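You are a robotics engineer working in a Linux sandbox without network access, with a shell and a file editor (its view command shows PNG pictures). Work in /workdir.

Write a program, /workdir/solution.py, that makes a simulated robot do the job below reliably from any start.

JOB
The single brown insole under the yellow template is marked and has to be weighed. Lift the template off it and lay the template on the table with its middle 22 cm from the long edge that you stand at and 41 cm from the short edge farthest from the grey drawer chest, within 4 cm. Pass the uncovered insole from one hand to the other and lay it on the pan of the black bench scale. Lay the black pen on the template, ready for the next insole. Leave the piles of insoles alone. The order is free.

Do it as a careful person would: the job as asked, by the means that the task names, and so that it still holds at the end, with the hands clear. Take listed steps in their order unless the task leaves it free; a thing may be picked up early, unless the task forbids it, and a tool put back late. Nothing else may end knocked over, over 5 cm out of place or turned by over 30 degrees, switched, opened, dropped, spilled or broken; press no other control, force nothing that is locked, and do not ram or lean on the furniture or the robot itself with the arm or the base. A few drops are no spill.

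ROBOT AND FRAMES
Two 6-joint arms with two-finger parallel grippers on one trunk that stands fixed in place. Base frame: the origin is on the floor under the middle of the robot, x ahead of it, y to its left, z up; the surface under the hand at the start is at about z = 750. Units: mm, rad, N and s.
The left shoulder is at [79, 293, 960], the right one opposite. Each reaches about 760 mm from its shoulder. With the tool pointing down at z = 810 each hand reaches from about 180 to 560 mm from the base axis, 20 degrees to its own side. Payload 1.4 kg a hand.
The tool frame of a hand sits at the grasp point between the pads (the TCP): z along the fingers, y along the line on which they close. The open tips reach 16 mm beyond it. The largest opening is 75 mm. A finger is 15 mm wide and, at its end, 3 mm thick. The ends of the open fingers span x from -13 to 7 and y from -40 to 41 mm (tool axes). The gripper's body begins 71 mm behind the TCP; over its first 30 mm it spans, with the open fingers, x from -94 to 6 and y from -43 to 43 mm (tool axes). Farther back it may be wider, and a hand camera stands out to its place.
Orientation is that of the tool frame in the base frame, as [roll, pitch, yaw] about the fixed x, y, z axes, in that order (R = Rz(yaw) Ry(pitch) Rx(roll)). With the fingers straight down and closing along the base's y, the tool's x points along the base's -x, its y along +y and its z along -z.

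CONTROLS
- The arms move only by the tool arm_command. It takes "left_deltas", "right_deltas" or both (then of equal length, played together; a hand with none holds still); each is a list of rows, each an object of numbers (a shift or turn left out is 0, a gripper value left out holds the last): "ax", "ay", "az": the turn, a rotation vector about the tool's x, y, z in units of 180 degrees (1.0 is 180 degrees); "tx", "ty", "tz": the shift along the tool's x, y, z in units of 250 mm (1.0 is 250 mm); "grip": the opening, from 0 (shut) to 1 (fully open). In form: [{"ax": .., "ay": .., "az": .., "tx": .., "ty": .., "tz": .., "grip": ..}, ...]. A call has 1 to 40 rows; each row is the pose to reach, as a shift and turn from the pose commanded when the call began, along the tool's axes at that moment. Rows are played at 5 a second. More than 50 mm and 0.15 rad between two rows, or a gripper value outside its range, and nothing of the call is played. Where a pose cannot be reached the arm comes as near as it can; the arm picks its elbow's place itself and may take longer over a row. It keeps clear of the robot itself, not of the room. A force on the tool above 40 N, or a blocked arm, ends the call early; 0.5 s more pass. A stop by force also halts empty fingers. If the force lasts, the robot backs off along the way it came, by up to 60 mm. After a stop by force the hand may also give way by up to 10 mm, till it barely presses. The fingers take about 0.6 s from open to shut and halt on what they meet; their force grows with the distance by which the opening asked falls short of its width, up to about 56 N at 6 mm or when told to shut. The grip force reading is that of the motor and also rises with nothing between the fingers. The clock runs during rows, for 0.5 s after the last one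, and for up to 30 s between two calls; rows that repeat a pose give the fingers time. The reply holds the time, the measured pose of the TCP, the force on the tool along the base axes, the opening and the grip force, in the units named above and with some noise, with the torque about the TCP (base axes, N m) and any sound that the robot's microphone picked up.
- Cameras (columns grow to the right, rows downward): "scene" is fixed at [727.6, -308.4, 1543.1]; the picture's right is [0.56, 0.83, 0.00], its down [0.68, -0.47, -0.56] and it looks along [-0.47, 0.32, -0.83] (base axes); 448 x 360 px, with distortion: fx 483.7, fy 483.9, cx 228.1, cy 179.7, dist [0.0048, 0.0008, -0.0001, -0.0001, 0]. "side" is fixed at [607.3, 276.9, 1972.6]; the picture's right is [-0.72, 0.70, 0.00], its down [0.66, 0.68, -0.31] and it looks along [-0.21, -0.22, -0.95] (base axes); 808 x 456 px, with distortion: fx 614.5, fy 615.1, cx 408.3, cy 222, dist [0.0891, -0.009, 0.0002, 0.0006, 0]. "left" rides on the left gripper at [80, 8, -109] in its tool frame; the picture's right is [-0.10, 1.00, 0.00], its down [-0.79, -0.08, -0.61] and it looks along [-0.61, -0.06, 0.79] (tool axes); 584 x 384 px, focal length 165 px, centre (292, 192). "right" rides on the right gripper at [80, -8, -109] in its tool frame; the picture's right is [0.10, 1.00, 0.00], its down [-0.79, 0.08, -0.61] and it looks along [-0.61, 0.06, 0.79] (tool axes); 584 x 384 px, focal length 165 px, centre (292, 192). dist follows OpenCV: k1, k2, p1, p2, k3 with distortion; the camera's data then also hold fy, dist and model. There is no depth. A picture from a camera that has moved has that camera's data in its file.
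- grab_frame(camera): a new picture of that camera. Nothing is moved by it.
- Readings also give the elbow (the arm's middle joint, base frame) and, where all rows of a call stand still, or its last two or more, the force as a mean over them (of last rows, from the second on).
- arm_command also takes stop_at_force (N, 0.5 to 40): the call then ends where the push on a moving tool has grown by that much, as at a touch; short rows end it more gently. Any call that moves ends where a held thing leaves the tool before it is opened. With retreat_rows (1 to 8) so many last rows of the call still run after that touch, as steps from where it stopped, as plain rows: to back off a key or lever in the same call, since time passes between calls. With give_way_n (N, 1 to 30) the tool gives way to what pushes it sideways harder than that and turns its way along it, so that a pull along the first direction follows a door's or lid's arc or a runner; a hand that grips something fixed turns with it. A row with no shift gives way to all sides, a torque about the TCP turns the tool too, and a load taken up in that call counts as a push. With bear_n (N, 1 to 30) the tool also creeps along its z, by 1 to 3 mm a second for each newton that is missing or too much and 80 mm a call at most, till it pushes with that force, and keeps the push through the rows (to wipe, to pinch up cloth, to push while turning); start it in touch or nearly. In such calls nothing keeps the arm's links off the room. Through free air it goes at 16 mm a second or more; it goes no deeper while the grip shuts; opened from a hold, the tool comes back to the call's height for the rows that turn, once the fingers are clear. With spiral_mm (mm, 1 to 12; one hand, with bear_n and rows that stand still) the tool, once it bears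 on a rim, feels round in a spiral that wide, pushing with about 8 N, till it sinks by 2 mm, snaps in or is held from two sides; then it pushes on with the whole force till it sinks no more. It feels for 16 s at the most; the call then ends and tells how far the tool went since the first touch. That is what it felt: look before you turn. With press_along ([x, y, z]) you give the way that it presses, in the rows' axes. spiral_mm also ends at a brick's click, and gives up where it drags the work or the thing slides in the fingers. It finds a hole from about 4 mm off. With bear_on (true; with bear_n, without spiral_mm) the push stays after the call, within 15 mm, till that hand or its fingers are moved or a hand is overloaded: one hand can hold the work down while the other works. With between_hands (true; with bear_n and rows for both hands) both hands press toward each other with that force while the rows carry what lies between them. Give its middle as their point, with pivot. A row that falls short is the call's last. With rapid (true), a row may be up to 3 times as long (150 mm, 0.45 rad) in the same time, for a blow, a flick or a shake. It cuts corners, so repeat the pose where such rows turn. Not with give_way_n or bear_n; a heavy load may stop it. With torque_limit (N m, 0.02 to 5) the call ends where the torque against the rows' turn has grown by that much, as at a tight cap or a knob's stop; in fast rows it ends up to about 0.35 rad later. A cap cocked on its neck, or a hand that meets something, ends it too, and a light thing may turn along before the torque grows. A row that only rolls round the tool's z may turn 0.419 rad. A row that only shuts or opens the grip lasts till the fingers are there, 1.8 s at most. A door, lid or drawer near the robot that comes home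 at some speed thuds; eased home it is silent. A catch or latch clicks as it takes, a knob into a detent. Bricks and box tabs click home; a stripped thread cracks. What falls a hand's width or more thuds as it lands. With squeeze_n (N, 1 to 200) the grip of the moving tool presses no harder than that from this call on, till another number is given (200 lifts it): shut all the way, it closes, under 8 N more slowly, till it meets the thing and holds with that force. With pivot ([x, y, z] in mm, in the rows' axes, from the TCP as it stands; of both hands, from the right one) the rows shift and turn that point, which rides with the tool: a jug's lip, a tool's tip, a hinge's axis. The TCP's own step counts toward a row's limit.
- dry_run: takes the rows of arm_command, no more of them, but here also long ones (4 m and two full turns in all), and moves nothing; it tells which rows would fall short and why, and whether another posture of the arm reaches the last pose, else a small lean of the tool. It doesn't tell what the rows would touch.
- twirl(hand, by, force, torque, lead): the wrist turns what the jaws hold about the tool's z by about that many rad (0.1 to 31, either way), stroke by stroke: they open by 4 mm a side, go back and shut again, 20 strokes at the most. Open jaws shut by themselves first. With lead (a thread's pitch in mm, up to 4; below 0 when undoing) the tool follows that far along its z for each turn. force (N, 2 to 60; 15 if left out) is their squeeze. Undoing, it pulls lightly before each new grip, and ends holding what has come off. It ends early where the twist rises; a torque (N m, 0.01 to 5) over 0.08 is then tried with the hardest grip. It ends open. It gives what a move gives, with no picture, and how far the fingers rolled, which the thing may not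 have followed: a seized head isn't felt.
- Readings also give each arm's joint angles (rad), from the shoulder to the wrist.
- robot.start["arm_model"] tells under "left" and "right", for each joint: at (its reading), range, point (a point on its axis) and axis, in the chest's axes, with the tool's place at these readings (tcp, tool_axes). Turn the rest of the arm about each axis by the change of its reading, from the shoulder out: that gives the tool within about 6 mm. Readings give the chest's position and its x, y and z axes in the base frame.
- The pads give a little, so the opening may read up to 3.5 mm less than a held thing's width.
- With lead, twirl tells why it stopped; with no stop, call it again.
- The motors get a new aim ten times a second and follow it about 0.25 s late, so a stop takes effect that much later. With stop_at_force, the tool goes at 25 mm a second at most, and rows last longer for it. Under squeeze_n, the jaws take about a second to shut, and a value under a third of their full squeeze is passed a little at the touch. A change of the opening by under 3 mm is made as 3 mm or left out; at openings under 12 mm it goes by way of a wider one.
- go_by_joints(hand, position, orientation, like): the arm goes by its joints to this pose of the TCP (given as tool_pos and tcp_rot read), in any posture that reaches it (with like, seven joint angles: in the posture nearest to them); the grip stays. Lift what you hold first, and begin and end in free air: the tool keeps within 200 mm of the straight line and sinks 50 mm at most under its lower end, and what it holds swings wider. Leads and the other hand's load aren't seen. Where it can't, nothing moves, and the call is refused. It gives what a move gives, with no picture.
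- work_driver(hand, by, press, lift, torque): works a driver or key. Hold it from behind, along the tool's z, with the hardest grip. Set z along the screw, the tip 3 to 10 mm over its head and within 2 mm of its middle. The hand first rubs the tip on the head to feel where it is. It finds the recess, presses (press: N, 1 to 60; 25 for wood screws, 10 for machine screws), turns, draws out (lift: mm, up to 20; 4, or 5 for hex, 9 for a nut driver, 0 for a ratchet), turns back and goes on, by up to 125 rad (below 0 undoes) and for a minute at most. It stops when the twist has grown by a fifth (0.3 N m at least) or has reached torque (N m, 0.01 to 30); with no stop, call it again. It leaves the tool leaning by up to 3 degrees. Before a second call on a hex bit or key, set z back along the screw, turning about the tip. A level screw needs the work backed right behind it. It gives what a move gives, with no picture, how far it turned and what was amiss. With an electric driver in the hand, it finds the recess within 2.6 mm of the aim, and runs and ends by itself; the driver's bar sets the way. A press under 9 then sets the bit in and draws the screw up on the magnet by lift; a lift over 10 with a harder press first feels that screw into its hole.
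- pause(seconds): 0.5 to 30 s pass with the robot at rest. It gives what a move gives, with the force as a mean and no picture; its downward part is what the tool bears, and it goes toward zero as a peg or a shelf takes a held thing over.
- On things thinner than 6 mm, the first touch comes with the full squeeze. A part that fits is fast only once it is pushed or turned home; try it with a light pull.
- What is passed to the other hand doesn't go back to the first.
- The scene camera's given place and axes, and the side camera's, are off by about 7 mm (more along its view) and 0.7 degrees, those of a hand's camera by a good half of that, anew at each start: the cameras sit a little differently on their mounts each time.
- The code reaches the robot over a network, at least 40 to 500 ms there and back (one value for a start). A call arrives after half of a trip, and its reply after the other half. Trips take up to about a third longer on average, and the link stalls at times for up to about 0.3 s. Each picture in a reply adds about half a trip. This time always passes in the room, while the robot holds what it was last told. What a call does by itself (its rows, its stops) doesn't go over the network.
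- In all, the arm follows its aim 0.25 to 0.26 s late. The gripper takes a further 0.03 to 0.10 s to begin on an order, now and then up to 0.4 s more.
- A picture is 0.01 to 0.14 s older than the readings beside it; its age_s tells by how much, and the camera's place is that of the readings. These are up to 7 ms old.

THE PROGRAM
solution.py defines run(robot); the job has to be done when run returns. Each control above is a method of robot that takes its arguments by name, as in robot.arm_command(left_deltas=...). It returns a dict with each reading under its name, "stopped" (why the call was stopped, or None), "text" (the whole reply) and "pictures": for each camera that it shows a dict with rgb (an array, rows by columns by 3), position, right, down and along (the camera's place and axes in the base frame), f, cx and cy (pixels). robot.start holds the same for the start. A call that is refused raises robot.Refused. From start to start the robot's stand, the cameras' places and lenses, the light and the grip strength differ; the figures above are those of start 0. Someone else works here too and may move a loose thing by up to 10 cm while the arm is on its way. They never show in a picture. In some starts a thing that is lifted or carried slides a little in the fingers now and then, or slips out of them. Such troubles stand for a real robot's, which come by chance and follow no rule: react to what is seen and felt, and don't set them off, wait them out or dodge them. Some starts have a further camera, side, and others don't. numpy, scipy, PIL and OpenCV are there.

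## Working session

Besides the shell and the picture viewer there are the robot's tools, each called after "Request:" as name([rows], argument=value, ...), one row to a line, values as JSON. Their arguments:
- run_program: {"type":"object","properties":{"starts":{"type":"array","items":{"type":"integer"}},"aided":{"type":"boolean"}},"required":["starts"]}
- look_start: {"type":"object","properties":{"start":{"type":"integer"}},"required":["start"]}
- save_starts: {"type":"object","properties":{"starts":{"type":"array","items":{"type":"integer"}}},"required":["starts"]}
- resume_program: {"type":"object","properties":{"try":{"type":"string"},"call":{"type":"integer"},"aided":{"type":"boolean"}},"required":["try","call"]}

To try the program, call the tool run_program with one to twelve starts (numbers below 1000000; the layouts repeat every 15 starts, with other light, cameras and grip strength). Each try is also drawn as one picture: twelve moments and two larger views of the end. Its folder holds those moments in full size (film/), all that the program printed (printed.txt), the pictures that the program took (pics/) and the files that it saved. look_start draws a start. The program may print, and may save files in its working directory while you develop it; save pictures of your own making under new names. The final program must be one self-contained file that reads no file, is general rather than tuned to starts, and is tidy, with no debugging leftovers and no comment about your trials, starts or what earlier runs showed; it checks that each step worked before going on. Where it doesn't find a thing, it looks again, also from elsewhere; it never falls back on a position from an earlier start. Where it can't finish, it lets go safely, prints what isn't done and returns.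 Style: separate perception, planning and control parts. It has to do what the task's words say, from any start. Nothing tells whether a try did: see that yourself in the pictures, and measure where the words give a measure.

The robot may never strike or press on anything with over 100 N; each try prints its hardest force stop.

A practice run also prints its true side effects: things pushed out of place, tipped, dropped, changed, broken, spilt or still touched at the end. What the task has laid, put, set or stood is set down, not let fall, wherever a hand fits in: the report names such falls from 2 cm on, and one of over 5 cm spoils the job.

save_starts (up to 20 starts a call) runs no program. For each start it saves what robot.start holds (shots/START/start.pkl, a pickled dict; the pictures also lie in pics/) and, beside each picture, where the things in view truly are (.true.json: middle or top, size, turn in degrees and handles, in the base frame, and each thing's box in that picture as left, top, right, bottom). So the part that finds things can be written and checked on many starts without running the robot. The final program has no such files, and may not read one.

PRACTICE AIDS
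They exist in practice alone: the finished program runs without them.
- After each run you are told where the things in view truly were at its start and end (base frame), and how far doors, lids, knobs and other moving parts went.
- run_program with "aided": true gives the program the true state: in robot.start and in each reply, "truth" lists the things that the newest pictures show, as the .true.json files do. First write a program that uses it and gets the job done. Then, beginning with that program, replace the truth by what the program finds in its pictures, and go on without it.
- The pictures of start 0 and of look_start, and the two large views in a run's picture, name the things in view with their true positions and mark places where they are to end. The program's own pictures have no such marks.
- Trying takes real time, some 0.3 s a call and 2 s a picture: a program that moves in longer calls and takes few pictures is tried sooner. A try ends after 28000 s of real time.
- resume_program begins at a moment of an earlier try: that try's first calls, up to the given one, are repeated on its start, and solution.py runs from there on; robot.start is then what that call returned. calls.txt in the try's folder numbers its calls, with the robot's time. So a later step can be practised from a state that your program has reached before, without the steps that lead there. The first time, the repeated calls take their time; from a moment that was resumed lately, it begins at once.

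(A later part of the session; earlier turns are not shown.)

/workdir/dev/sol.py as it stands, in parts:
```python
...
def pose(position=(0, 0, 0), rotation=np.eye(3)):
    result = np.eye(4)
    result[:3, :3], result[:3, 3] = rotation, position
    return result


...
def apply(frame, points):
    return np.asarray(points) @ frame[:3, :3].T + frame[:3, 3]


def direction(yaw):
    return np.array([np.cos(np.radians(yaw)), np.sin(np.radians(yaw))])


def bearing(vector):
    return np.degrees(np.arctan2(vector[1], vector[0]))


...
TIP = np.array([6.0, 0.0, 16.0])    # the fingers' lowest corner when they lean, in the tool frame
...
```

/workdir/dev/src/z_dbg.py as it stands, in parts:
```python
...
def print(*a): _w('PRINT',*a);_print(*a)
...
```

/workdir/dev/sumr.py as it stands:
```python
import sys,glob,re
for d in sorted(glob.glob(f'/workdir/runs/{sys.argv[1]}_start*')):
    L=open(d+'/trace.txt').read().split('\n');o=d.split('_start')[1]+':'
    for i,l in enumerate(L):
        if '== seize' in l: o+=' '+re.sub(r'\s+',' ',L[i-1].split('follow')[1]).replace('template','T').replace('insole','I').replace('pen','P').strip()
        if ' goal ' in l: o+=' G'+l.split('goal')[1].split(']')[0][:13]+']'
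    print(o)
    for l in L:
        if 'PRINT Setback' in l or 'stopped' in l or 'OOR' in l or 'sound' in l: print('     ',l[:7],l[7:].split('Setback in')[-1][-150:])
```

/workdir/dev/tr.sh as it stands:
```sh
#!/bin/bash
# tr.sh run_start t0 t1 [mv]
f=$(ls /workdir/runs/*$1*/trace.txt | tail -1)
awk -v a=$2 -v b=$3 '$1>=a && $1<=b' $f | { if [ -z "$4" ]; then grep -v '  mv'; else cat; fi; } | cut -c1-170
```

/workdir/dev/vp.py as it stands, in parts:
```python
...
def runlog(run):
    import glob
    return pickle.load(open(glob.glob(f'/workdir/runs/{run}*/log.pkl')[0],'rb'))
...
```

Request:
run_program(starts=[101,107,108,109])

```text
start 101: the program ran to its end; ended at 292 s after 211 calls; force stops 0; side effects: none; picture: runs/015_start101/film.png
truly, at the start (base frame, mm): left marking template middle [572.0, 169.0, 759.0], turned -45.0 degrees; table marking spot top [552.0, -14.0, 750.0], turned -135.0 degrees; right insole middle [580.0, 170.0, 756.0], turned -45.0 degrees; bench scale pan top [451.0, -154.0, 768.0], turned -135.0 degrees; pen middle [376.0, 59.0, 755.0], turned -108.0 degrees; bench scale tare button middle [339.0, -119.0, 769.0], slid to -0.0 (shut 0.0, open 2.0); bench scale middle [438.0, -141.0, 759.0], turned -135.0 degrees; marked left insole middle [344.0, -408.0, 805.0], turned 136.0 degrees; marked left insole middle [344.0, -418.0, 818.0], turned 132.0 degrees; marked left insole middle [346.0, -425.0, 824.0], turned 131.0 degrees; marked left insole middle [349.0, -422.0, 812.0], turned 132.0 degrees; marked left insole middle [354.0, -411.0, 793.0], turned 136.0 degrees; marked left insole middle [356.0, -416.0, 799.0], turned 135.0 degrees; marked left insole middle [359.0, -396.0, 768.0],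 turned 137.0 degrees; marked left insole middle [363.0, -415.0, 787.0], turned 138.0 degrees; marked left insole middle [371.0, -414.0, 781.0], turned 138.0 degrees
truly, at the end (base frame, mm): left marking template middle [545.0, 17.0, 755.0], turned -46.0 degrees; table marking spot top [552.0, -14.0, 750.0], turned -135.0 degrees; right insole middle [455.0, -162.0, 773.0], turned -136.0 degrees; bench scale pan top [451.0, -154.0, 768.0], turned -135.0 degrees; pen middle [554.0, 8.0, 764.0], turned -46.0 degrees; marked left insole middle [346.0, -425.0, 824.0], turned 131.0 degrees; marked left insole middle [344.0, -418.0, 818.0], turned 132.0 degrees; marked left insole middle [349.0, -422.0, 812.0], turned 132.0 degrees; marked left insole middle [344.0, -408.0, 805.0], turned 136.0 degrees; marked left insole middle [356.0, -416.0, 799.0], turned 135.0 degrees; marked left insole middle [354.0, -411.0, 793.0], turned 136.0 degrees; marked left insole middle [363.0, -415.0, 787.0], turned 138.0 degrees; marked left insole middle [371.0, -414.0, 781.0], turned 138.0 degrees; marked left insole middle [365.0, -411.0, 775.0], turned 136.0 degrees; marked left insole middle [359.0, -396.0, 768.0], turned 137.0 degrees; marked left insole middle [371.0, -405.0, 761.0], turned 142.0 degrees
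truly, parts that move: bench scale tare button slides from 0 (shut) to 2 (open) mm: -0 at the start, -0 to -0 on the way, -0 at the end
Done: laying the template at its place on the table
Done: passing the insole from hand to hand onto the scale
Done: laying the pen on the template

start 107: the program ran to its end; ended at 423 s after 295 calls; force stops 0; side effects: none; picture: runs/015_start107/film.png
truly, at the start (base frame, mm): left marking template middle [608.0, 63.0, 759.0], turned -45.0 degrees; table marking spot top [587.0, -120.0, 750.0], turned -135.0 degrees; right insole middle [616.0, 64.0, 756.0], turned -45.0 degrees; bench scale pan top [486.0, -260.0, 768.0], turned -135.0 degrees; pen middle [412.0, -47.0, 755.0], turned -108.0 degrees; bench scale tare button middle [374.0, -226.0, 769.0], slid to -0.0 (shut 0.0, open 2.0); bench scale middle [474.0, -247.0, 759.0], turned -135.0 degrees; marked left insole middle [379.0, -514.0, 805.0], turned 136.0 degrees; marked left insole middle [379.0, -524.0, 818.0], turned 132.0 degrees; marked left insole middle [381.0, -531.0, 824.0], turned 131.0 degrees; marked left insole middle [385.0, -528.0, 812.0], turned 132.0 degrees; marked left insole middle [394.0, -502.0, 768.0], turned 137.0 degrees; marked left insole middle [389.0, -517.0, 793.0], turned 136.0 degrees; marked left insole middle [391.0, -522.0, 799.0], turned 135.0 degrees; marked left insole middle [398.0, -521.0, 787.0], turned 138.0 degrees; marked left insole middle [400.0, -517.0, 775.0], turned 136.0 degrees
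truly, at the end (base frame, mm): left marking template middle [583.0, -92.0, 755.0], turned -46.0 degrees; table marking spot top [587.0, -120.0, 750.0], turned -135.0 degrees; right insole middle [679.0, 114.0, 756.0], turned -48.0 degrees; bench scale pan top [486.0, -260.0, 768.0], turned -135.0 degrees; pen middle [593.0, -99.0, 764.0], turned 149.0 degrees; marked left insole middle [381.0, -531.0, 824.0], turned 131.0 degrees; marked left insole middle [379.0, -524.0, 818.0], turned 132.0 degrees; marked left insole middle [379.0, -514.0, 805.0], turned 136.0 degrees; marked left insole middle [385.0, -528.0, 812.0], turned 132.0 degrees; marked left insole middle [391.0, -522.0, 799.0], turned 135.0 degrees; marked left insole middle [389.0, -517.0, 793.0], turned 136.0 degrees; marked left insole middle [398.0, -521.0, 787.0], turned 138.0 degrees; marked left insole middle [394.0, -502.0, 768.0], turned 137.0 degrees; marked left insole middle [406.0, -520.0, 781.0], turned 138.0 degrees; marked left insole middle [400.0, -517.0, 775.0], turned 136.0 degrees; marked left insole middle [406.0, -512.0, 761.0], turned 142.0 degrees
truly, parts that move: bench scale tare button slides from 0 (shut) to 2 (open) mm: -0 at the start, -0 to -0 on the way, -0 at the end
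Setback in passing the insole from hand to hand onto the scale: the fingers are not astride the insole.
Setback in passing the insole from hand to hand onto the scale: the insole has moved.
Setback in passing the insole from hand to hand onto the scale: the left hand does not get to its place.
Setback in passing the insole from hand to hand onto the scale: the left hand does not get to its place.
Setback in passing the insole from hand to hand onto the scale: the left hand does not get to its place.
Setback in passing the insole from hand to hand onto the scale: the left hand does not get to its place.
Setback in passing the insole from hand to hand onto the scale: the left hand does not get to its place.
Setback in passing the insole from hand to hand onto the scale: the left hand does not get to its place.
Setback in laying the pen on the template: the pen has moved.
Setback in laying the pen on the template: the pen has moved.
Done: laying the template at its place on the table
NOT done: passing the insole from hand to hand onto the scale
Done: laying the pen on the template

start 108: the program ran to its end; ended at 237 s after 193 calls; force stops 0; side effects: none; picture: runs/015_start108/film.png
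truly, at the start (base frame, mm): left marking template middle [537.0, 134.0, 759.0], turned -45.0 degrees; table marking spot top [516.0, -49.0, 750.0], turned -135.0 degrees; right insole middle [545.0, 135.0, 756.0], turned -45.0 degrees; bench scale pan top [416.0, -190.0, 768.0], turned -135.0 degrees; pen middle [341.0, 24.0, 755.0], turned -108.0 degrees; bench scale tare button middle [303.0, -155.0, 769.0], slid to -0.0 (shut 0.0, open 2.0); bench scale middle [403.0, -177.0, 759.0], turned -135.0 degrees; left insole middle [646.0, 232.0, 791.0], turned -45.0 degrees; left insole middle [644.0, 238.0, 785.0], turned -45.0 degrees; left insole middle [655.0, 250.0, 780.0], turned -47.0 degrees; left insole middle [660.0, 265.0, 774.0], turned -49.0 degrees; left insole middle [664.0, 278.0, 767.0], turned -51.0 degrees; marked left insole middle [308.0, -444.0, 805.0], turned 136.0 degrees; left insole middle [669.0, 289.0, 761.0], turned -51.0 degrees; marked left insole middle [308.0, -454.0, 818.0], turned 132.0 degrees; marked left insole middle [311.0, -460.0, 824.0], turned 131.0 degrees
truly, at the end (base frame, mm): left marking template middle [500.0, -20.0, 755.0], turned -45.0 degrees; table marking spot top [516.0, -49.0, 750.0], turned -135.0 degrees; right insole middle [423.0, -189.0, 773.0], turned -136.0 degrees; bench scale pan top [416.0, -190.0, 768.0], turned -135.0 degrees; pen middle [506.0, -26.0, 764.0], turned -45.0 degrees; marked left insole middle [311.0, -460.0, 824.0], turned 131.0 degrees; marked left insole middle [308.0, -454.0, 818.0], turned 132.0 degrees; marked left insole middle [314.0, -457.0, 812.0], turned 132.0 degrees; marked left insole middle [308.0, -444.0, 805.0], turned 136.0 degrees; marked left insole middle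 [321.0, -452.0, 799.0], turned 135.0 degrees; marked left insole middle [318.0, -447.0, 793.0], turned 136.0 degrees; marked left insole middle [327.0, -450.0, 787.0], turned 138.0 degrees; marked left insole middle [335.0, -449.0, 781.0], turned 138.0 degrees; marked left insole middle [330.0, -446.0, 775.0], turned 136.0 degrees; marked left insole middle [324.0, -432.0, 768.0], turned 137.0 degrees; marked left insole middle [335.0, -441.0, 761.0], turned 142.0 degrees
truly, parts that move: bench scale tare button slides from 0 (shut) to 2 (open) mm: -0 at the start, -0 to -0 on the way, -0 at the end
Done: laying the template at its place on the table
Done: passing the insole from hand to hand onto the scale
Done: laying the pen on the template

start 109: the program ran to its end; ended at 720 s after 654 calls; force stops 0; side effects: insole held went back to the first hand; picture: runs/015_start109/film.png
truly, at the start (base frame, mm): left marking template middle [572.0, 98.0, 759.0], turned -45.0 degrees; table marking spot top [552.0, -85.0, 750.0], turned -135.0 degrees; right insole middle [580.0, 99.0, 756.0], turned -45.0 degrees; bench scale pan top [451.0, -225.0, 768.0], turned -135.0 degrees; pen middle [376.0, -11.0, 755.0], turned -108.0 degrees; bench scale tare button middle [339.0, -190.0, 769.0], slid to -0.0 (shut 0.0, open 2.0); bench scale middle [438.0, -212.0, 759.0], turned -135.0 degrees; marked left insole middle [344.0, -479.0, 805.0], turned 136.0 degrees; marked left insole middle [344.0, -489.0, 818.0], turned 132.0 degrees; marked left insole middle [346.0, -495.0, 824.0], turned 131.0 degrees; marked left insole middle [359.0, -467.0, 768.0], turned 137.0 degrees; marked left insole middle [354.0, -482.0, 793.0],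 turned 136.0 degrees; marked left insole middle [349.0, -492.0, 812.0], turned 132.0 degrees; marked left insole middle [356.0, -487.0, 799.0], turned 135.0 degrees; marked left insole middle [362.0, -486.0, 787.0], turned 138.0 degrees; marked left insole middle [365.0, -482.0, 775.0], turned 136.0 degrees
truly, at the end (base frame, mm): left marking template middle [467.0, 14.0, 756.0], turned -59.0 degrees; table marking spot top [552.0, -85.0, 750.0], turned -135.0 degrees; right insole middle [491.0, -24.0, 765.0], turned -158.0 degrees; bench scale pan top [465.0, -224.0, 768.0], turned -144.0 degrees; pen middle [411.0, 11.0, 763.0], turned -139.0 degrees; marked left insole middle [346.0, -495.0, 824.0], turned 131.0 degrees; marked left insole middle [344.0, -489.0, 818.0], turned 132.0 degrees; marked left insole middle [344.0, -479.0, 805.0], turned 136.0 degrees; marked left insole middle [349.0, -492.0, 812.0], turned 132.0 degrees; marked left insole middle [356.0, -487.0, 799.0], turned 135.0 degrees; marked left insole middle [354.0, -482.0, 793.0], turned 136.0 degrees; marked left insole middle [362.0, -486.0, 787.0], turned 138.0 degrees; marked left insole middle [370.0, -485.0, 781.0], turned 138.0 degrees; marked left insole middle [359.0, -467.0, 768.0], turned 137.0 degrees; marked left insole middle [365.0, -482.0, 775.0], turned 136.0 degrees; marked left insole middle [371.0, -476.0, 761.0], turned 142.0 degrees
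truly, parts that move: bench scale tare button slides from 0 (shut) to 2 (open) mm: -0 at the start, -0 to -0 on the way, -0 at the end
Setback in laying the pen on the template: the template is not to be seen.
Setback in laying the pen on the template: the template is not to be seen.
Setback in laying the pen on the template: the template is not to be seen.
Setback in laying the pen on the template: the pen has moved.
Setback in laying the pen on the template: the pen has moved.
Setback in laying the pen on the template: the template is not to be seen.
Setback in laying the pen on the template: the template is not to be seen.
Setback in laying the pen on the template: the template is not to be seen.
Setback in laying the template at its place on the table: the template lies off its place.
Setback in laying the template at its place on the table: the template has moved.
Setback in laying the template at its place on the table: the fingers are not astride the template.
Setback in laying the template at its place on the table: the template has moved.
Setback in laying the template at its place on the table: the template has moved.
Setback in laying the template at its place on the table: the template has moved.
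Setback in laying the template at its place on the table: the template has moved.
Setback in laying the template at its place on the table: the template has moved.
NOT done: laying the template at its place on the table
Done: passing the insole from hand to hand onto the scale
NOT done: laying the pen on the template
```

```bash
cd /workdir; python3 dev/sumr.py 015 | cut -c1-190 | awk '!/Setback|passing the|laying the/' | head -40; echo; dev/tr.sh 015_start109 150 230 | grep -v 'fit.*pen' | cut -c1-130 | head -70
```

```text
101: G [539.   17.1] T [-25.6 1.8 3.1] I [-72.8 2.1 -2.3] I [-7.3 -5.1 -7.5] P [-2.3 -0.7 -8.5]
107: G [576.2 -90.6] T [-18.7 2.8 2.6] I [-75.1 0.5 -2.8] I [-5.1 -2.1 -0.9] P [-12.1 1.5 2.5]
       208.1      mv l [657.  131.6 865.6] err [-23.9  39.2  68.7] F [-1.8  1.2  1.6] o 54.0 0.1  OOR 
       209.6      mv l [655.9 130.1 858.7] err [-24.9  37.6  61.8] F [ 2.  -0.3 -2.1] o 31.2 0.0  OOR 
       211.6      mv l [654.  130.4 852.3] err [-26.6  37.7  55.5] F [-3.5  0.3  0.9] o 4.0 0.0  OOR 
       212.6      mv l [655.1 128.9 853.4] err [-25.7  36.1  56.6] F [ 1.1 -0.8  0.6] o 4.0 0.0  OOR 
       213.8      mv l [652.6 129.7 849.1] err [-28.   36.8  52.4] F [-3.7  1.7  2. ] o 4.0 0.0  OOR 
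       218.2      mv l [657.2 132.6 866. ] err [-24.2  39.5  67.8] F [-5.3  1.8  0.2] o 54.0 0.1  OOR 
       219.8      mv l [659.4 129.9 873.2] err [-22.2  36.7  75. ] F [-2.6  2.4  2.2] o 31.2 0.1  OOR 
       221.4      mv l [658.6 129.8 870. ] err [-23.   36.5  71.8] F [-0.2  0.1 -0.6] o 8.0 0.1  OOR 
       222.5      mv l [658.5 128.2 868.9] err [-23.1  34.7  70.7] F [-0.7 -0.5  2.1] o 4.0 0.1  OOR 
       223.7      mv l [657.2 128.  861.7] err [-24.3  34.3  63.6] F [-0.1 -0.2  0.4] o 4.0 0.0  OOR 
       227.8      mv l [658.2 133.4 868.5] err [-23.2  40.3  70.2] F [-6.9  1.6  0.8] o 59.8 0.1  OOR 
       229.6      mv l [658.7 132.9 868.6] err [-22.8  39.7  70.3] F [-1.9  0.5  2.5] o 32.8 0.0  OOR 
       230.7      mv l [655.7 132.7 856. ] err [-25.4  39.2  57.8] F [-1.   0.8  0.1] o 17.8 0.0  OOR 
       232.4      mv l [654.1 132.  847.8] err [-26.9  38.3  49.7] F [ 3.3 -0.4 -1.2] o 4.8 0.1  OOR 
       233.5      mv l [654.7 131.5 852.6] err [-26.4  37.8  54.5] F [-1.6  0.8  0. ] o 4.8 0.0  OOR 
       239.6      mv l [658.3 134.4 871. ] err [-22.9  41.1  72.9] F [-4.8  1.   0.1] o 27.0 0.1  OOR 
       240.7      mv l [659.9 132.6 873.5] err [-21.5  39.1  75.3] F [-4.4  2.   1.7] o 8.0 0.1  OOR 
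       241.8      mv l [659.5 131.6 873.3] err [-21.9  38.   75.2] F [-0.9  0.9  1. ] o 4.0 0.0  OOR 
       243.0      mv l [658.9 130.5 871.1] err [-22.5  36.7  73. ] F [ 0.8 -0.6  1. ] o 4.0 0.1  OOR 
       244.1      mv l [658.4 130.  869. ] err [-22.9  36.1  70.9] F [-1.3  0.5  1.9] o 4.0 0.0  OOR 
       249.4      mv l [661.1 133.2 870.7] err [-21.2  39.8  71.3] F [-6.6  2.6  0.3] o 60.0 0.1  OOR 
       251.8      mv l [661.4 131.9 869.4] err [-20.8  38.2  70.1] F [-2.6  2.1  3.2] o 24.0 0.1  OOR 
       253.0      mv l [660.4 130.9 866.6] err [-21.8  37.1  67.3] F [ 1.8  1.  -0.6] o 0.0 0.0  OOR 
       254.1      mv l [659.  130.3 862.2] err [-23.   36.4  63. ] F [-1.5 -0.1  1.3] o 4.0 0.1  OOR 
       255.2      mv l [658.8 129.9 862. ] err [-23.3  35.9  62.8] F [-0.6  1.1  1.4] o 4.0 0.0  OOR 
       262.3      mv l [658.9 134.8 869.8] err [-23.   42.5  71.4] F [-5.8  0.9  0.5] o 36.0 0.1  OOR 
       264.5      mv l [659.5 132.7 871. ] err [-22.5  40.3  72.6] F [-2.9  0.5  1.4] o 4.0 0.0  OOR 
       265.7      mv l [660.2 131.2 871.1] err [-21.9  38.7  72.7] F [-0.4 -0.3  1.9] o 4.0 0.0  OOR 
       266.8      mv l [658.7 131.2 864.3] err [-23.2  38.6  66. ] F [0.1 0.  0.6] o 4.0 0.0  OOR 
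       267.9      mv l [658.6 130.4 864.2] err [-23.4  37.7  65.9] F [-0.1  0.7  1. ] o 4.0 0.0  OOR 
       406.4      mv r [ 615.2 -123.7  840.5] err [ -5.2  -2.5 -19.4] F [-1.  -0.5  0.2] o 26.5 0.0  OOR 
108: G [499.  -20.3] T [-22.8 2.7 2.7] I [-73.3 0.8 -2. ] I [-4.5 -5.7 -8.5] P [-0.4 0.5 -6.3]
109: G [ 431.1 -162] T [-21.1 2.4 2.1] I [-77.9 -2.4 -3.4] I [-7.1 -4.7 -9.5] P [ 3.9 -2.2 -8.8] P [ -5.2 1.5 -17.5] P [ 0.4 4.2 -25.8] P [-11.8 3.8 -12.7] P [ 4.2 0.7 -7.9] P [19.9 3.1 -8.8
       593.7      mv l [482.2   9.6 820.3] err [ -0.6   5.  -39.7] F [-3.6  1.2  1.9] o 4.1 0.0  OOR 
       617.2      mv l [505.4   3.2 764.5] err [-20.3 -21.9  25.8] F [-4.6 -0.9  7.6] o 3.4 0.0  OOR 
       618.5      mv l [509.3  20.4 770.4] err [  3.7  16.2 -63.8] F [-1.8  0.   0. ] o 4.1 0.1  OOR 
       640.8      mv l [526.2  30.8 807. ] err [  1.1   7.  -28.1] F [-1.8 -0.6  0.4] o 4.1 0.1  OOR 
       641.7      mv l [521.   33.7 812.5] err [ -4.9   2.8 -47.5] F [ 3.6 -2.7 -2.6] o 4.1 0.0  OOR 

 153.8   mount 0.88 [ 5.1 -3.6 -6.7]
 153.8   search 34 pen 0.62 [368. -22.] -108; 0.38 [396.  70.] 75;
 155.9   mount 0.91 [ 5.2 -3.7 -6.6]
 155.9   search 35 pen 0.62 [372.5 -20.6] -108; 0.43 [398.5  67.4] 75;
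 155.9 plan left 0 0.0 38 [ 436.8 -169.6  787.7] [  0.    0.  -43.8]
 155.9 crowd 0.19 0.00
 159.1  follow pen [-2.6  0.7 50.1]
 160.4  follow pen [ 0.6 -1.  25.4]
 161.8  follow pen [ 2.1 -0.6 14. ]
 172.5 touch True [372.6  -9.4 752.8]
 172.5  follow pen [ 3.9 -2.2 -8.8]
 172.5 == seize
 178.7  load pen [ 3.3 -0.4 -9.2] [-0.   0.1 -0.1] 8.5 20.5
 178.7 == carry
 183.9  load pen [ 2.4 -0.2 -8.4] [-0.  -0.  -0.1] 8.5 21.4
 183.9   search 41 template
 183.9   fit 41 template 0.69 w1.00 [ 434.9 -154.4  774.3] [ -4.7   0.7 -43.7]
 183.9 PRINT Setback in laying the pen on the template: the template is not to be seen.
 183.9 == recover
 188.1 == set_down
 193.7 touch True [375.7 -12.2 765.6]
 200.1 == pick
 201.4   mount 0.93 [ 4.9 -3.6 -6.4]
 201.4   search 42 pen 0.46 [362.7 -23.8] -114; 0.41 [394.7  58.2] 72;
 203.3   mount 0.91 [ 5.1 -3.7 -6.4]
 203.3   search 43 pen 0.45 [364.9 -39.1] -108; 0.42 [392.9  46.9] 72;
 203.3 plan left 0 0.0 38 [ 436.8 -169.6  787.7] [  0.    0.  -43.8]
 203.3 crowd 0.27 0.10
 206.6  follow pen [-9.6  7.  53.3]
 208.8  follow pen [-0.1 -0.4 25. ]
 210.2  follow pen [-0.3 -0.  16.1]
 215.3  follow pen [ 0.9 -1.  15.6]
```

View /workdir/runs/015_start109/film.png

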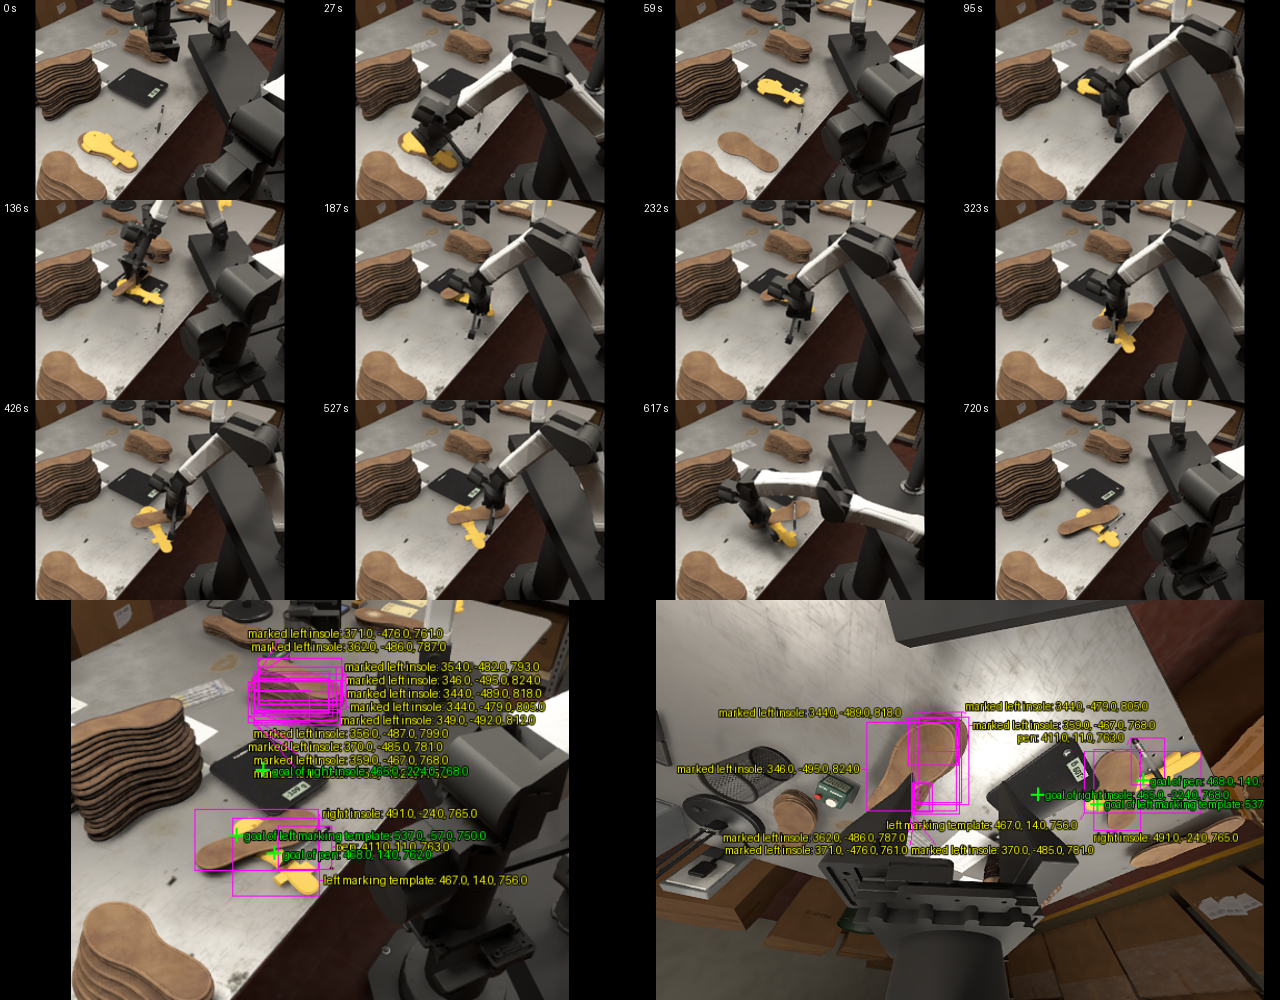

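```bash
cd /workdir; dev/tr.sh 015_start109 0 14 | cut -c1-130; echo; dev/tr.sh 015_start107 108 208 | grep -v 'mount\|follow' | cut -c1-130; python3 dev/vp.py 015_start109 2 1.3 0 0 584 384 0 3
```

```text
   0.0 == measure_table
   3.6   long [409.4 128.9] -44.8 337
   3.6   short [331.  132.8] -134.6 100
   3.6   long [327.   42.9] -45.1 628
   3.6   short None
   3.6   search 2 template 0.87 [566.  96.] -45; 0.47 [642.  20.] 135; 0.40 [562.  44.] 6;
   3.6   search 3 template 0.78 [574.  96.] -45; 0.44 [654.  18.] 135; 0.40 [572.  46.] 0;
   9.5   mount 0.91 [ 5.3 -3.8 -6.5]
   9.5   search 4 template 0.81 [572.  92.] -45; 0.45 [650.  14.] 135; 0.41 [568.  42.] 0;
   9.5   fit 4 template 0.99 w1.00 [569.7  94.3 761. ] [  1.6  -1.6 -44.7]
   9.5   fit 4 template 0.99 w1.00 [569.7  94.3 761. ] [  1.6  -1.6 -44.7]
   9.5   fit 4 template 0.40 w1.00 [648.7   9.8 764.9] [ -6.6   5.6 132.1]
   9.5   fit 4 template 0.18 w1.00 [582.   38.1 754.2] [-2.2 10.1 -6.2]
  11.5   mount 0.91 [ 5.1 -3.8 -6.6]
  11.5   search 5 template 0.69 [573.7  90.3] -45; 0.42 [657.7  18.3] 141;
  11.5   fit 5 template 0.98 w1.00 [571.7  96.4 765.8] [  1.1  -1.6 -44.4]
  11.5   fit 5 template 0.98 w1.00 [571.7  96.4 765.8] [  1.1  -1.6 -44.4]
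  11.5   fit 5 template 0.36 w1.00 [655.2  25.1 774. ] [ -4.8  10.3 144.8]
  11.5   fit 5 insole 0.81 w1.00 [581.1  93.7 756.1] [ -2.5  -1.4 -44.7]
  11.5   long [430.8 148.3] -45.0 520
  11.5   short [815.8 264. ] -134.8 322
  11.5 goal [ 431.1 -162.1  758. ] [  0.   0. -45.]
  11.5 == pick
  13.7   mount 0.91 [ 5.4 -3.8 -6.5]
  13.7   search 6 template 0.79 [573.7  92.4] -45; 0.45 [649.7  16.4] 135; 0.41 [569.7  42.4] 0;
  13.7   fit 6 template 0.99 w1.00 [570.7  95.6 761.1] [  1.3  -1.6 -44.5]
  13.7   fit 6 template 0.99 w1.00 [570.7  95.6 761.1] [  1.3  -1.6 -44.5]
  13.7   fit 6 template 0.41 w1.00 [649.4  11.4 765.2] [ -6.9   5.7 132.3]
  13.7   fit 6 template 0.21 w1.00 [581.9  46.  764. ] [-6.7 13.4 -9.6]
  13.7 plan left -23 0.0 35 [ 431.1 -162.1  758. ] [  0.   0. -45.]
  13.7 crowd 0.00 0.00

 108.4   fit 20 insole 1.00 w1.00 [615.6  64.7 752.9] [ -1.6   0.1 -43.6]
 116.7 touch True [561.4 115.7 749.1]
 116.7   fit 21 insole 1.00 w1.00 [615.7  64.  752.3] [ -1.6   0.1 -43.7]
 116.7 == seize
 124.3   fit 22 insole 0.88 w0.73 [623.3  61.8 790.7] [ -4.3  -2.2 -42.4]
 124.3  load insole [-80.1  -0.5  -0.5] [ 2.5  1.6 -1.4] 45.5 11.7
 124.3 == hand_over
 124.3 spot [516.8  -5.2 790.3] [  0.    0.  -99.2]
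 124.3 == carry
 128.7   fit 23 insole 0.99 w0.74 [517.8  -5.1 790. ] [  0.1   0.6 -99.6]
 128.7  load insole [-81.   -0.5   0. ] [ 1.1  1.2 -1.1] 45.5 11.4
 133.2   search 24 insole 0.67 [515.8   2.9] -99; 0.46 [525.8  52.9] -105; 0.43 [507.8 -47.1] -96;
 133.2   fit 24 insole 0.79 w0.74 [513.8  -1.  789.3] [  1.7  11.6 -99.7]
 133.2   fit 24 insole 0.79 w0.74 [513.8  -1.2 789.3] [  1.4  11.3 -99.6]
 133.2   fit 24 insole 0.78 w0.74 [513.7  -2.1 790.4] [  1.4  12.7 -99.7]
 133.2   fit 24 insole 0.79 w0.74 [513.8  -1.2 789.3] [  1.3  11.3 -99.6]
 136.5   fit 25 insole 0.79 w0.77 [520.5  -0.7 786.2] [  1.4  10.5 -99. ]
 139.5   fit 26 insole 0.74 w0.74 [521.7  -0.9 785.8] [  0.4   4.  -99.6]
 145.7   fit 27 insole 0.82 w0.75 [520.6   4.1 781.3] [ -0.6   5.  -99.3]
 152.2   fit 28 insole 0.75 w0.76 [519.2   8.3 778.4] [ -1.2   5.7 -98.8]
 158.3   fit 29 insole 0.79 w0.76 [519.1  10.6 776.8] [ -1.1   6.4 -98.6]
 158.3 == seize
 158.3 PRINT Setback in passing the insole from hand to hand onto the scale: the fingers are not astride the insole.
 158.3 == recover
 170.3 == set_down
 184.9 touch True [558.8 120.1 749.7]
 192.8 == pick
 194.2   search 30 insole 0.75 [611.8  66.6] -42; 0.45 [685.8  -3.4] 138; 0.42 [759.8 124.6] -36;
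 194.2   fit 30 insole 1.00 w1.00 [610.8  67.3 751.9] [ -1.1   0.1 -43.5]
 194.2   fit 30 insole 1.00 w1.00 [610.7  67.3 751.9] [ -1.    0.1 -43.5]
 194.2   fit 30 insole 0.38 w1.00 [699.1  -7.7 758. ] [  5.   12.4 143.2]
 194.2   fit 30 insole 0.52 w1.00 [695.2 164.9 800. ] [ -4.2   3.4 -42.6]
 194.2 plan left -77 0.0 38 [610.7  67.3 751.9] [  0.    0.  -43.5]
 194.2 crowd 0.00 0.00
 198.0   fit 31 insole 0.71 w1.00 [679.5 116.  751.1] [ -0.7   0.6 -46.1]
 198.0 PRINT Setback in passing the insole from hand to hand onto the scale: the insole has moved.
 198.0 == recover
 201.6 == pick
 202.9   search 32 insole 0.61 [670.7 117.3] -48;
 202.9   fit 32 insole 0.84 w1.00 [672.6 115.4 753.9] [ -1.6   1.2 -46.1]
 202.9   fit 32 insole 0.84 w1.00 [672.7 115.4 753.9] [ -1.6   1.2 -46.1]
 205.3   search 33 insole 0.49 [676.7 113.4] -45; 0.44 [794.7 143.4] 120; 0.40 [764.7  59.4] 9;
 205.3   fit 33 insole 0.78 w1.00 [675.6 114.4 752.2] [ -2.   -0.3 -46.2]
 205.3   fit 33 insole 0.78 w1.00 [675.6 114.4 752.2] [ -2.   -0.3 -46.2]
 205.3   fit 33 insole 0.48 w1.00 [803.5 134.5 756.5] [ 10.2  -5.  123.7]
 205.3   fit 33 insole 0.42 w1.00 [754.6 107.1 779.1] [-16.4  14.  -11.8]
 205.3 plan left -77 0.0 38 [675.6 114.4 752.2] [  0.    0.  -46.2]
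 205.3 crowd 0.50 0.00
```

View /workdir/dev/out/t.png

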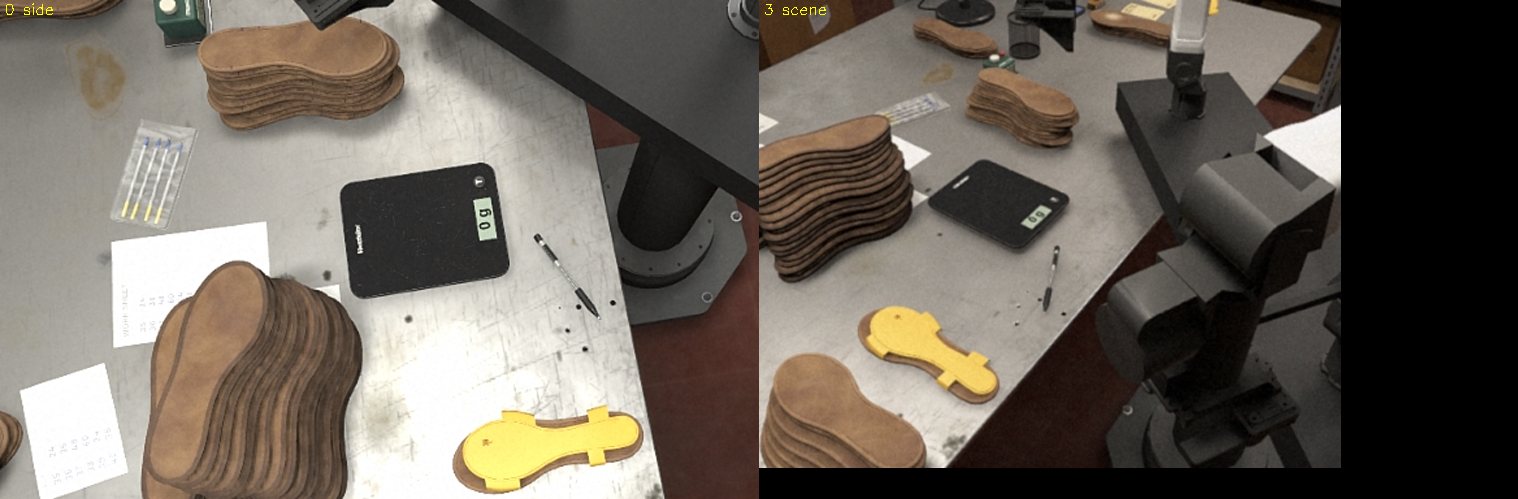

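```bash
cd /workdir; dev/tr.sh 015_start107 133.5 160 1 | grep -v 'fit' | cut -c1-110; python3 - <<'E'
import sys;sys.path.insert(0,'/workdir/dev')
from vp import *
np.set_printoptions(precision=1,suppress=True,linewidth=200)
L,P=runlog('015_start107')
for i in range(23,30):
    r=P[i][2];print(i,r['left_tool_pos'],np.degrees(r['left_tcp_rot']),r['left_force'],r['right_tool_pos'],np.degrees(r['right_tcp_rot']),r['right_force'])
E
python3 dev/vp.py 015_start107 2 1.3 0 0 584 384 24 29; ls runs/015_start107/film
```

```text
 135.3     mv r [506.9 -25.  837. ] err [3.  2.8 7.4] F [2.3 0.6 1.5] o 75.0 0.0   
 136.5     mv r [503.5 -28.9 828.5] err [2.8 1.7 6.4] F [-0.2 -0.1  1.4] o 75.0 0.0   
 136.5  follow insole [ 22.2 -10.6  47.6]
 138.3     mv r [509.4  -9.5 796.2] err [-2.  -1.5  3.5] F [-6.6 -3.3  2.2] o 75.0 0.0   
 139.5     mv r [514.1  -6.1 798.3] err [-2.6 -1.3  2.7] F [ 0.1 -1.2  0.2] o 75.0 0.1   
 139.5  follow insole [ 5.6 -5.9 13. ]
 141.3     mv r [523.7   8.2 782.9] err [ 2.3 -0.6  7.2] F [-5.9 -4.3  1.6] o 75.0 0.0   
 142.4     mv r [523.3   8.1 783.2] err [ 6.8  0.1 12.1] F [ 1.7 -2.2  2.4] o 75.0 0.0   
 143.5     mv r [522.3   8.  782.7] err [10.4  0.7 16.4] F [-7.  -4.9  2.6] o 75.0 0.1   
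 144.6     mv r [521.4   8.1 782.2] err [13.1  1.5 18.9] F [ 1.  -1.8  3.1] o 75.0 0.0   
 145.7     mv r [520.4   7.3 780.4] err [14.8  1.6 17.1] F [ 2.7 -2.2  2.5] o 75.0 0.0   
 145.7  follow insole [-3.  -0.3 -1.1]
 147.4     mv r [518.  10. 779.] err [15.3 -0.6 20. ] F [-4.8 -4.3  3.4] o 75.0 0.0   
 148.8     mv r [518.6  13.2 778.1] err [16.3  0.1 19.1] F [3.9 0.7 3.1] o 75.0 0.1   
 149.9     mv r [518.5  13.  777.7] err [16.2  0.7 18.7] F [-1.2 -2.1  3.3] o 75.0 0.1   
 151.1     mv r [518.4  13.  777.6] err [16.1  1.2 18.6] F [-0.4 -2.4  3.7] o 75.0 0.0   
 152.2     mv r [518.3  13.  777.4] err [16.   1.7 18.4] F [-1.4 -2.5  3.8] o 75.0 0.0   
 152.2  follow insole [-4.2 -1.  -1.2]
 153.9     mv r [517.5  15.  776.8] err [16.7  0.1 20.5] F [-4.8 -2.7  3.2] o 75.0 0.0   
 155.0     mv r [517.5  15.7 776.5] err [16.7 -0.9 20.2] F [-6.3 -5.3  3.6] o 75.0 0.1   
 156.1     mv r [517.2  16.  776.7] err [16.4 -1.6 20.4] F [-0.1 -2.6  3.6] o 75.0 0.0   
 157.2     mv r [517.2  16.1 776.3] err [16.4 -2.1 20. ] F [-5.8 -5.4  2.8] o 75.0 0.0   
 158.3     mv r [517.2  16.2 776.2] err [16.4 -2.6 19.9] F [-5.6 -4.8  2.4] o 75.0 0.0   
 158.3  follow insole [-5.1 -2.1 -0.9]
 158.3 == seize
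 158.3 PRINT Setback in passing the insole from hand to hand onto the scale: the fingers are not astride the i
 158.3 == recover
23 [531.5, 78.8, 807.4] [178.6  36.2  78.5] [-11.0, 2.2, 0.1] [276.0, -380.4, 993.4] [179.6  -0.2 165.2] [0.7, -0.5, -0.8]
24 [531.5, 78.7, 807.4] [178.6  36.2  78.5] [-4.7, 1.1, 0.4] [504.3, -54.5, 909.4] [-179.9   37.8 -100.2] [-6.0, -3.4, -1.5]
25 [531.4, 78.6, 807.3] [178.6  36.2  78.4] [-4.8, 1.0, 0.4] [501.7, -36.9, 843.5] [-178.    49.1  -98.5] [-0.2, -0.1, 1.4]
26 [531.4, 78.5, 807.2] [178.6  36.2  78.4] [-4.2, 1.1, 1.2] [512.4, -14.0, 813.4] [-178.1   48.5  -98.1] [0.1, -1.2, 0.2]
27 [530.4, 83.0, 804.5] [179.3  35.4  79.1] [-3.4, 2.1, 0.0] [519.1, 1.2, 796.3] [-178.9   41.9  -99.1] [2.7, -2.2, 2.5]
28 [528.6, 86.9, 802.4] [-179.6   35.    80.3] [-2.6, 2.6, -0.4] [517.4, 6.5, 793.2] [179.3  43.  -99.7] [-1.4, -2.5, 3.8]
29 [528.2, 89.0, 801.3] [-179.3   34.7   80.7] [-2.5, 3.0, -1.2] [516.5, 9.5, 791.9] [ 178.1   43.7 -100.2] [-5.6, -4.8, 2.4]
00_0s.png
01_18s.png
02_40s.png
03_68s.png
04_90s.png
05_113s.png
06_143s.png
07_178s.png
08_224s.png
09_288s.png
10_361s.png
11_423s.png
```

View /workdir/dev/out/t.png

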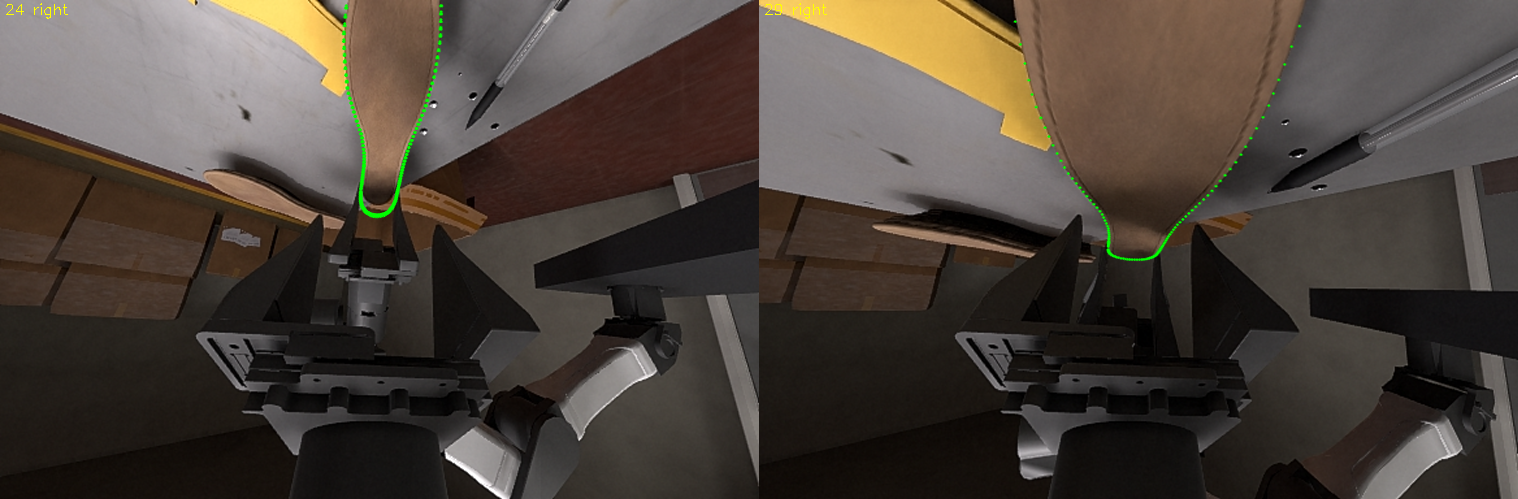

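```bash
cd /workdir; cat > dev/t7.py <<'E'
import sys;sys.path.insert(0,'/workdir/dev')
from vp import *
import glob,os
np.set_printoptions(precision=1,suppress=True,linewidth=200)
T=lambda r,s:pose(r[s+'_tool_pos'],Rotation.from_euler('xyz',r[s+'_tcp_rot']).as_matrix())
for d in sorted(sum((glob.glob('/workdir/runs/'+a+'*') for a in sys.argv[1:]),[])):
    L,P=runlog(os.path.basename(d))
    idx=[i for i in range(len(P)) if P[i][0]=='right' and 30<P[i][2]['left_opening']<60 and P[i][2]['right_opening']>70]
    if not idx: continue
    idx=[i for i in idx if i-idx[0]<7]
    r0,r1=P[idx[0]][2],P[idx[-1]][2];l,r=T(r1,'left'),T(r1,'right');h=np.r_[direction(bearing(l[:2,2])),0]
    f=[x for x in L if x[1]==idx[-1]][-1][5];g=[x for x in L if x[1]==idx[0]-1][-1][5]
    tl=lambda F,t:np.degrees(np.arccos(-(inv(F)@t)[2,2]))
    print(d[-3:],len(idx),'left moved',l[:3,3]-T(r0,'left')[:3,3],'tips %.0f corners %.0f'%((apply(r,TIP)-apply(l,TIP))@h,(apply(r,[-94,0,-71])-apply(l,[-94,0,-71]))@h),'read tilts %.1f %.1f'%(tl(np.eye(4),l),tl(np.eye(4),r)),'rel %.1f %.1f'%(tl(g,T(r0,'left')),tl(f,r)),'x %.0f %.0f'%(apply(inv(g)@T(r0,'left'),TIP)[0],apply(inv(f)@r,TIP)[0]))
E
python3 dev/t7.py 013 014 015; python3 - <<'E'
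import cv2
im=cv2.imread('/workdir/runs/015_start107/film/06_143s.png');print(im.shape);cv2.imwrite('/workdir/dev/out/t.png',cv2.resize(im,None,fx=2,fy=2,interpolation=cv2.INTER_CUBIC))
E
```

```text
rt0 6 left moved [0.5 0.  0.2] tips 62 corners 34 read tilts 45.2 40.5 rel 42.0 38.0 x -79 -6
102 4 left moved [ 0.1 -0.2  0. ] tips 63 corners 11 read tilts 36.6 38.3 rel 36.6 38.3 x -83 -8
103 4 left moved [-0.5 -0.2 -0.7] tips 59 corners 15 read tilts 33.2 45.2 rel 37.4 37.8 x -80 -6
104 6 left moved [-0.7  1.2 -1.6] tips 53 corners 14 read tilts 38.2 43.3 rel 38.1 38.2 x -77 -8
105 4 left moved [0.2 0.  0. ] tips 61 corners 20 read tilts 38.6 41.1 rel 36.4 37.9 x -82 -6
106 6 left moved [-0.9  0.7 -0.9] tips 63 corners 19 read tilts 39.6 39.4 rel 40.1 38.0 x -77 -6
101 6 left moved [ 0.9  0.5 -1.3] tips 48 corners 0 read tilts 33.9 43.8 rel 38.1 37.6 x -76 -7
107 6 left moved [-3.3 10.3 -6.1] tips 69 corners 25 read tilts 34.7 43.7 rel 36.9 37.4 x -80 -5
108 4 left moved [ 0.2  1.4 -0.5] tips 55 corners 14 read tilts 37.1 42.6 rel 37.1 37.3 x -79 -5
109 5 left moved [ 0.1 -0.2 -0.2] tips 64 corners 24 read tilts 37.7 43.1 rel 37.4 38.0 x -80 -7
(400, 640, 3)
```

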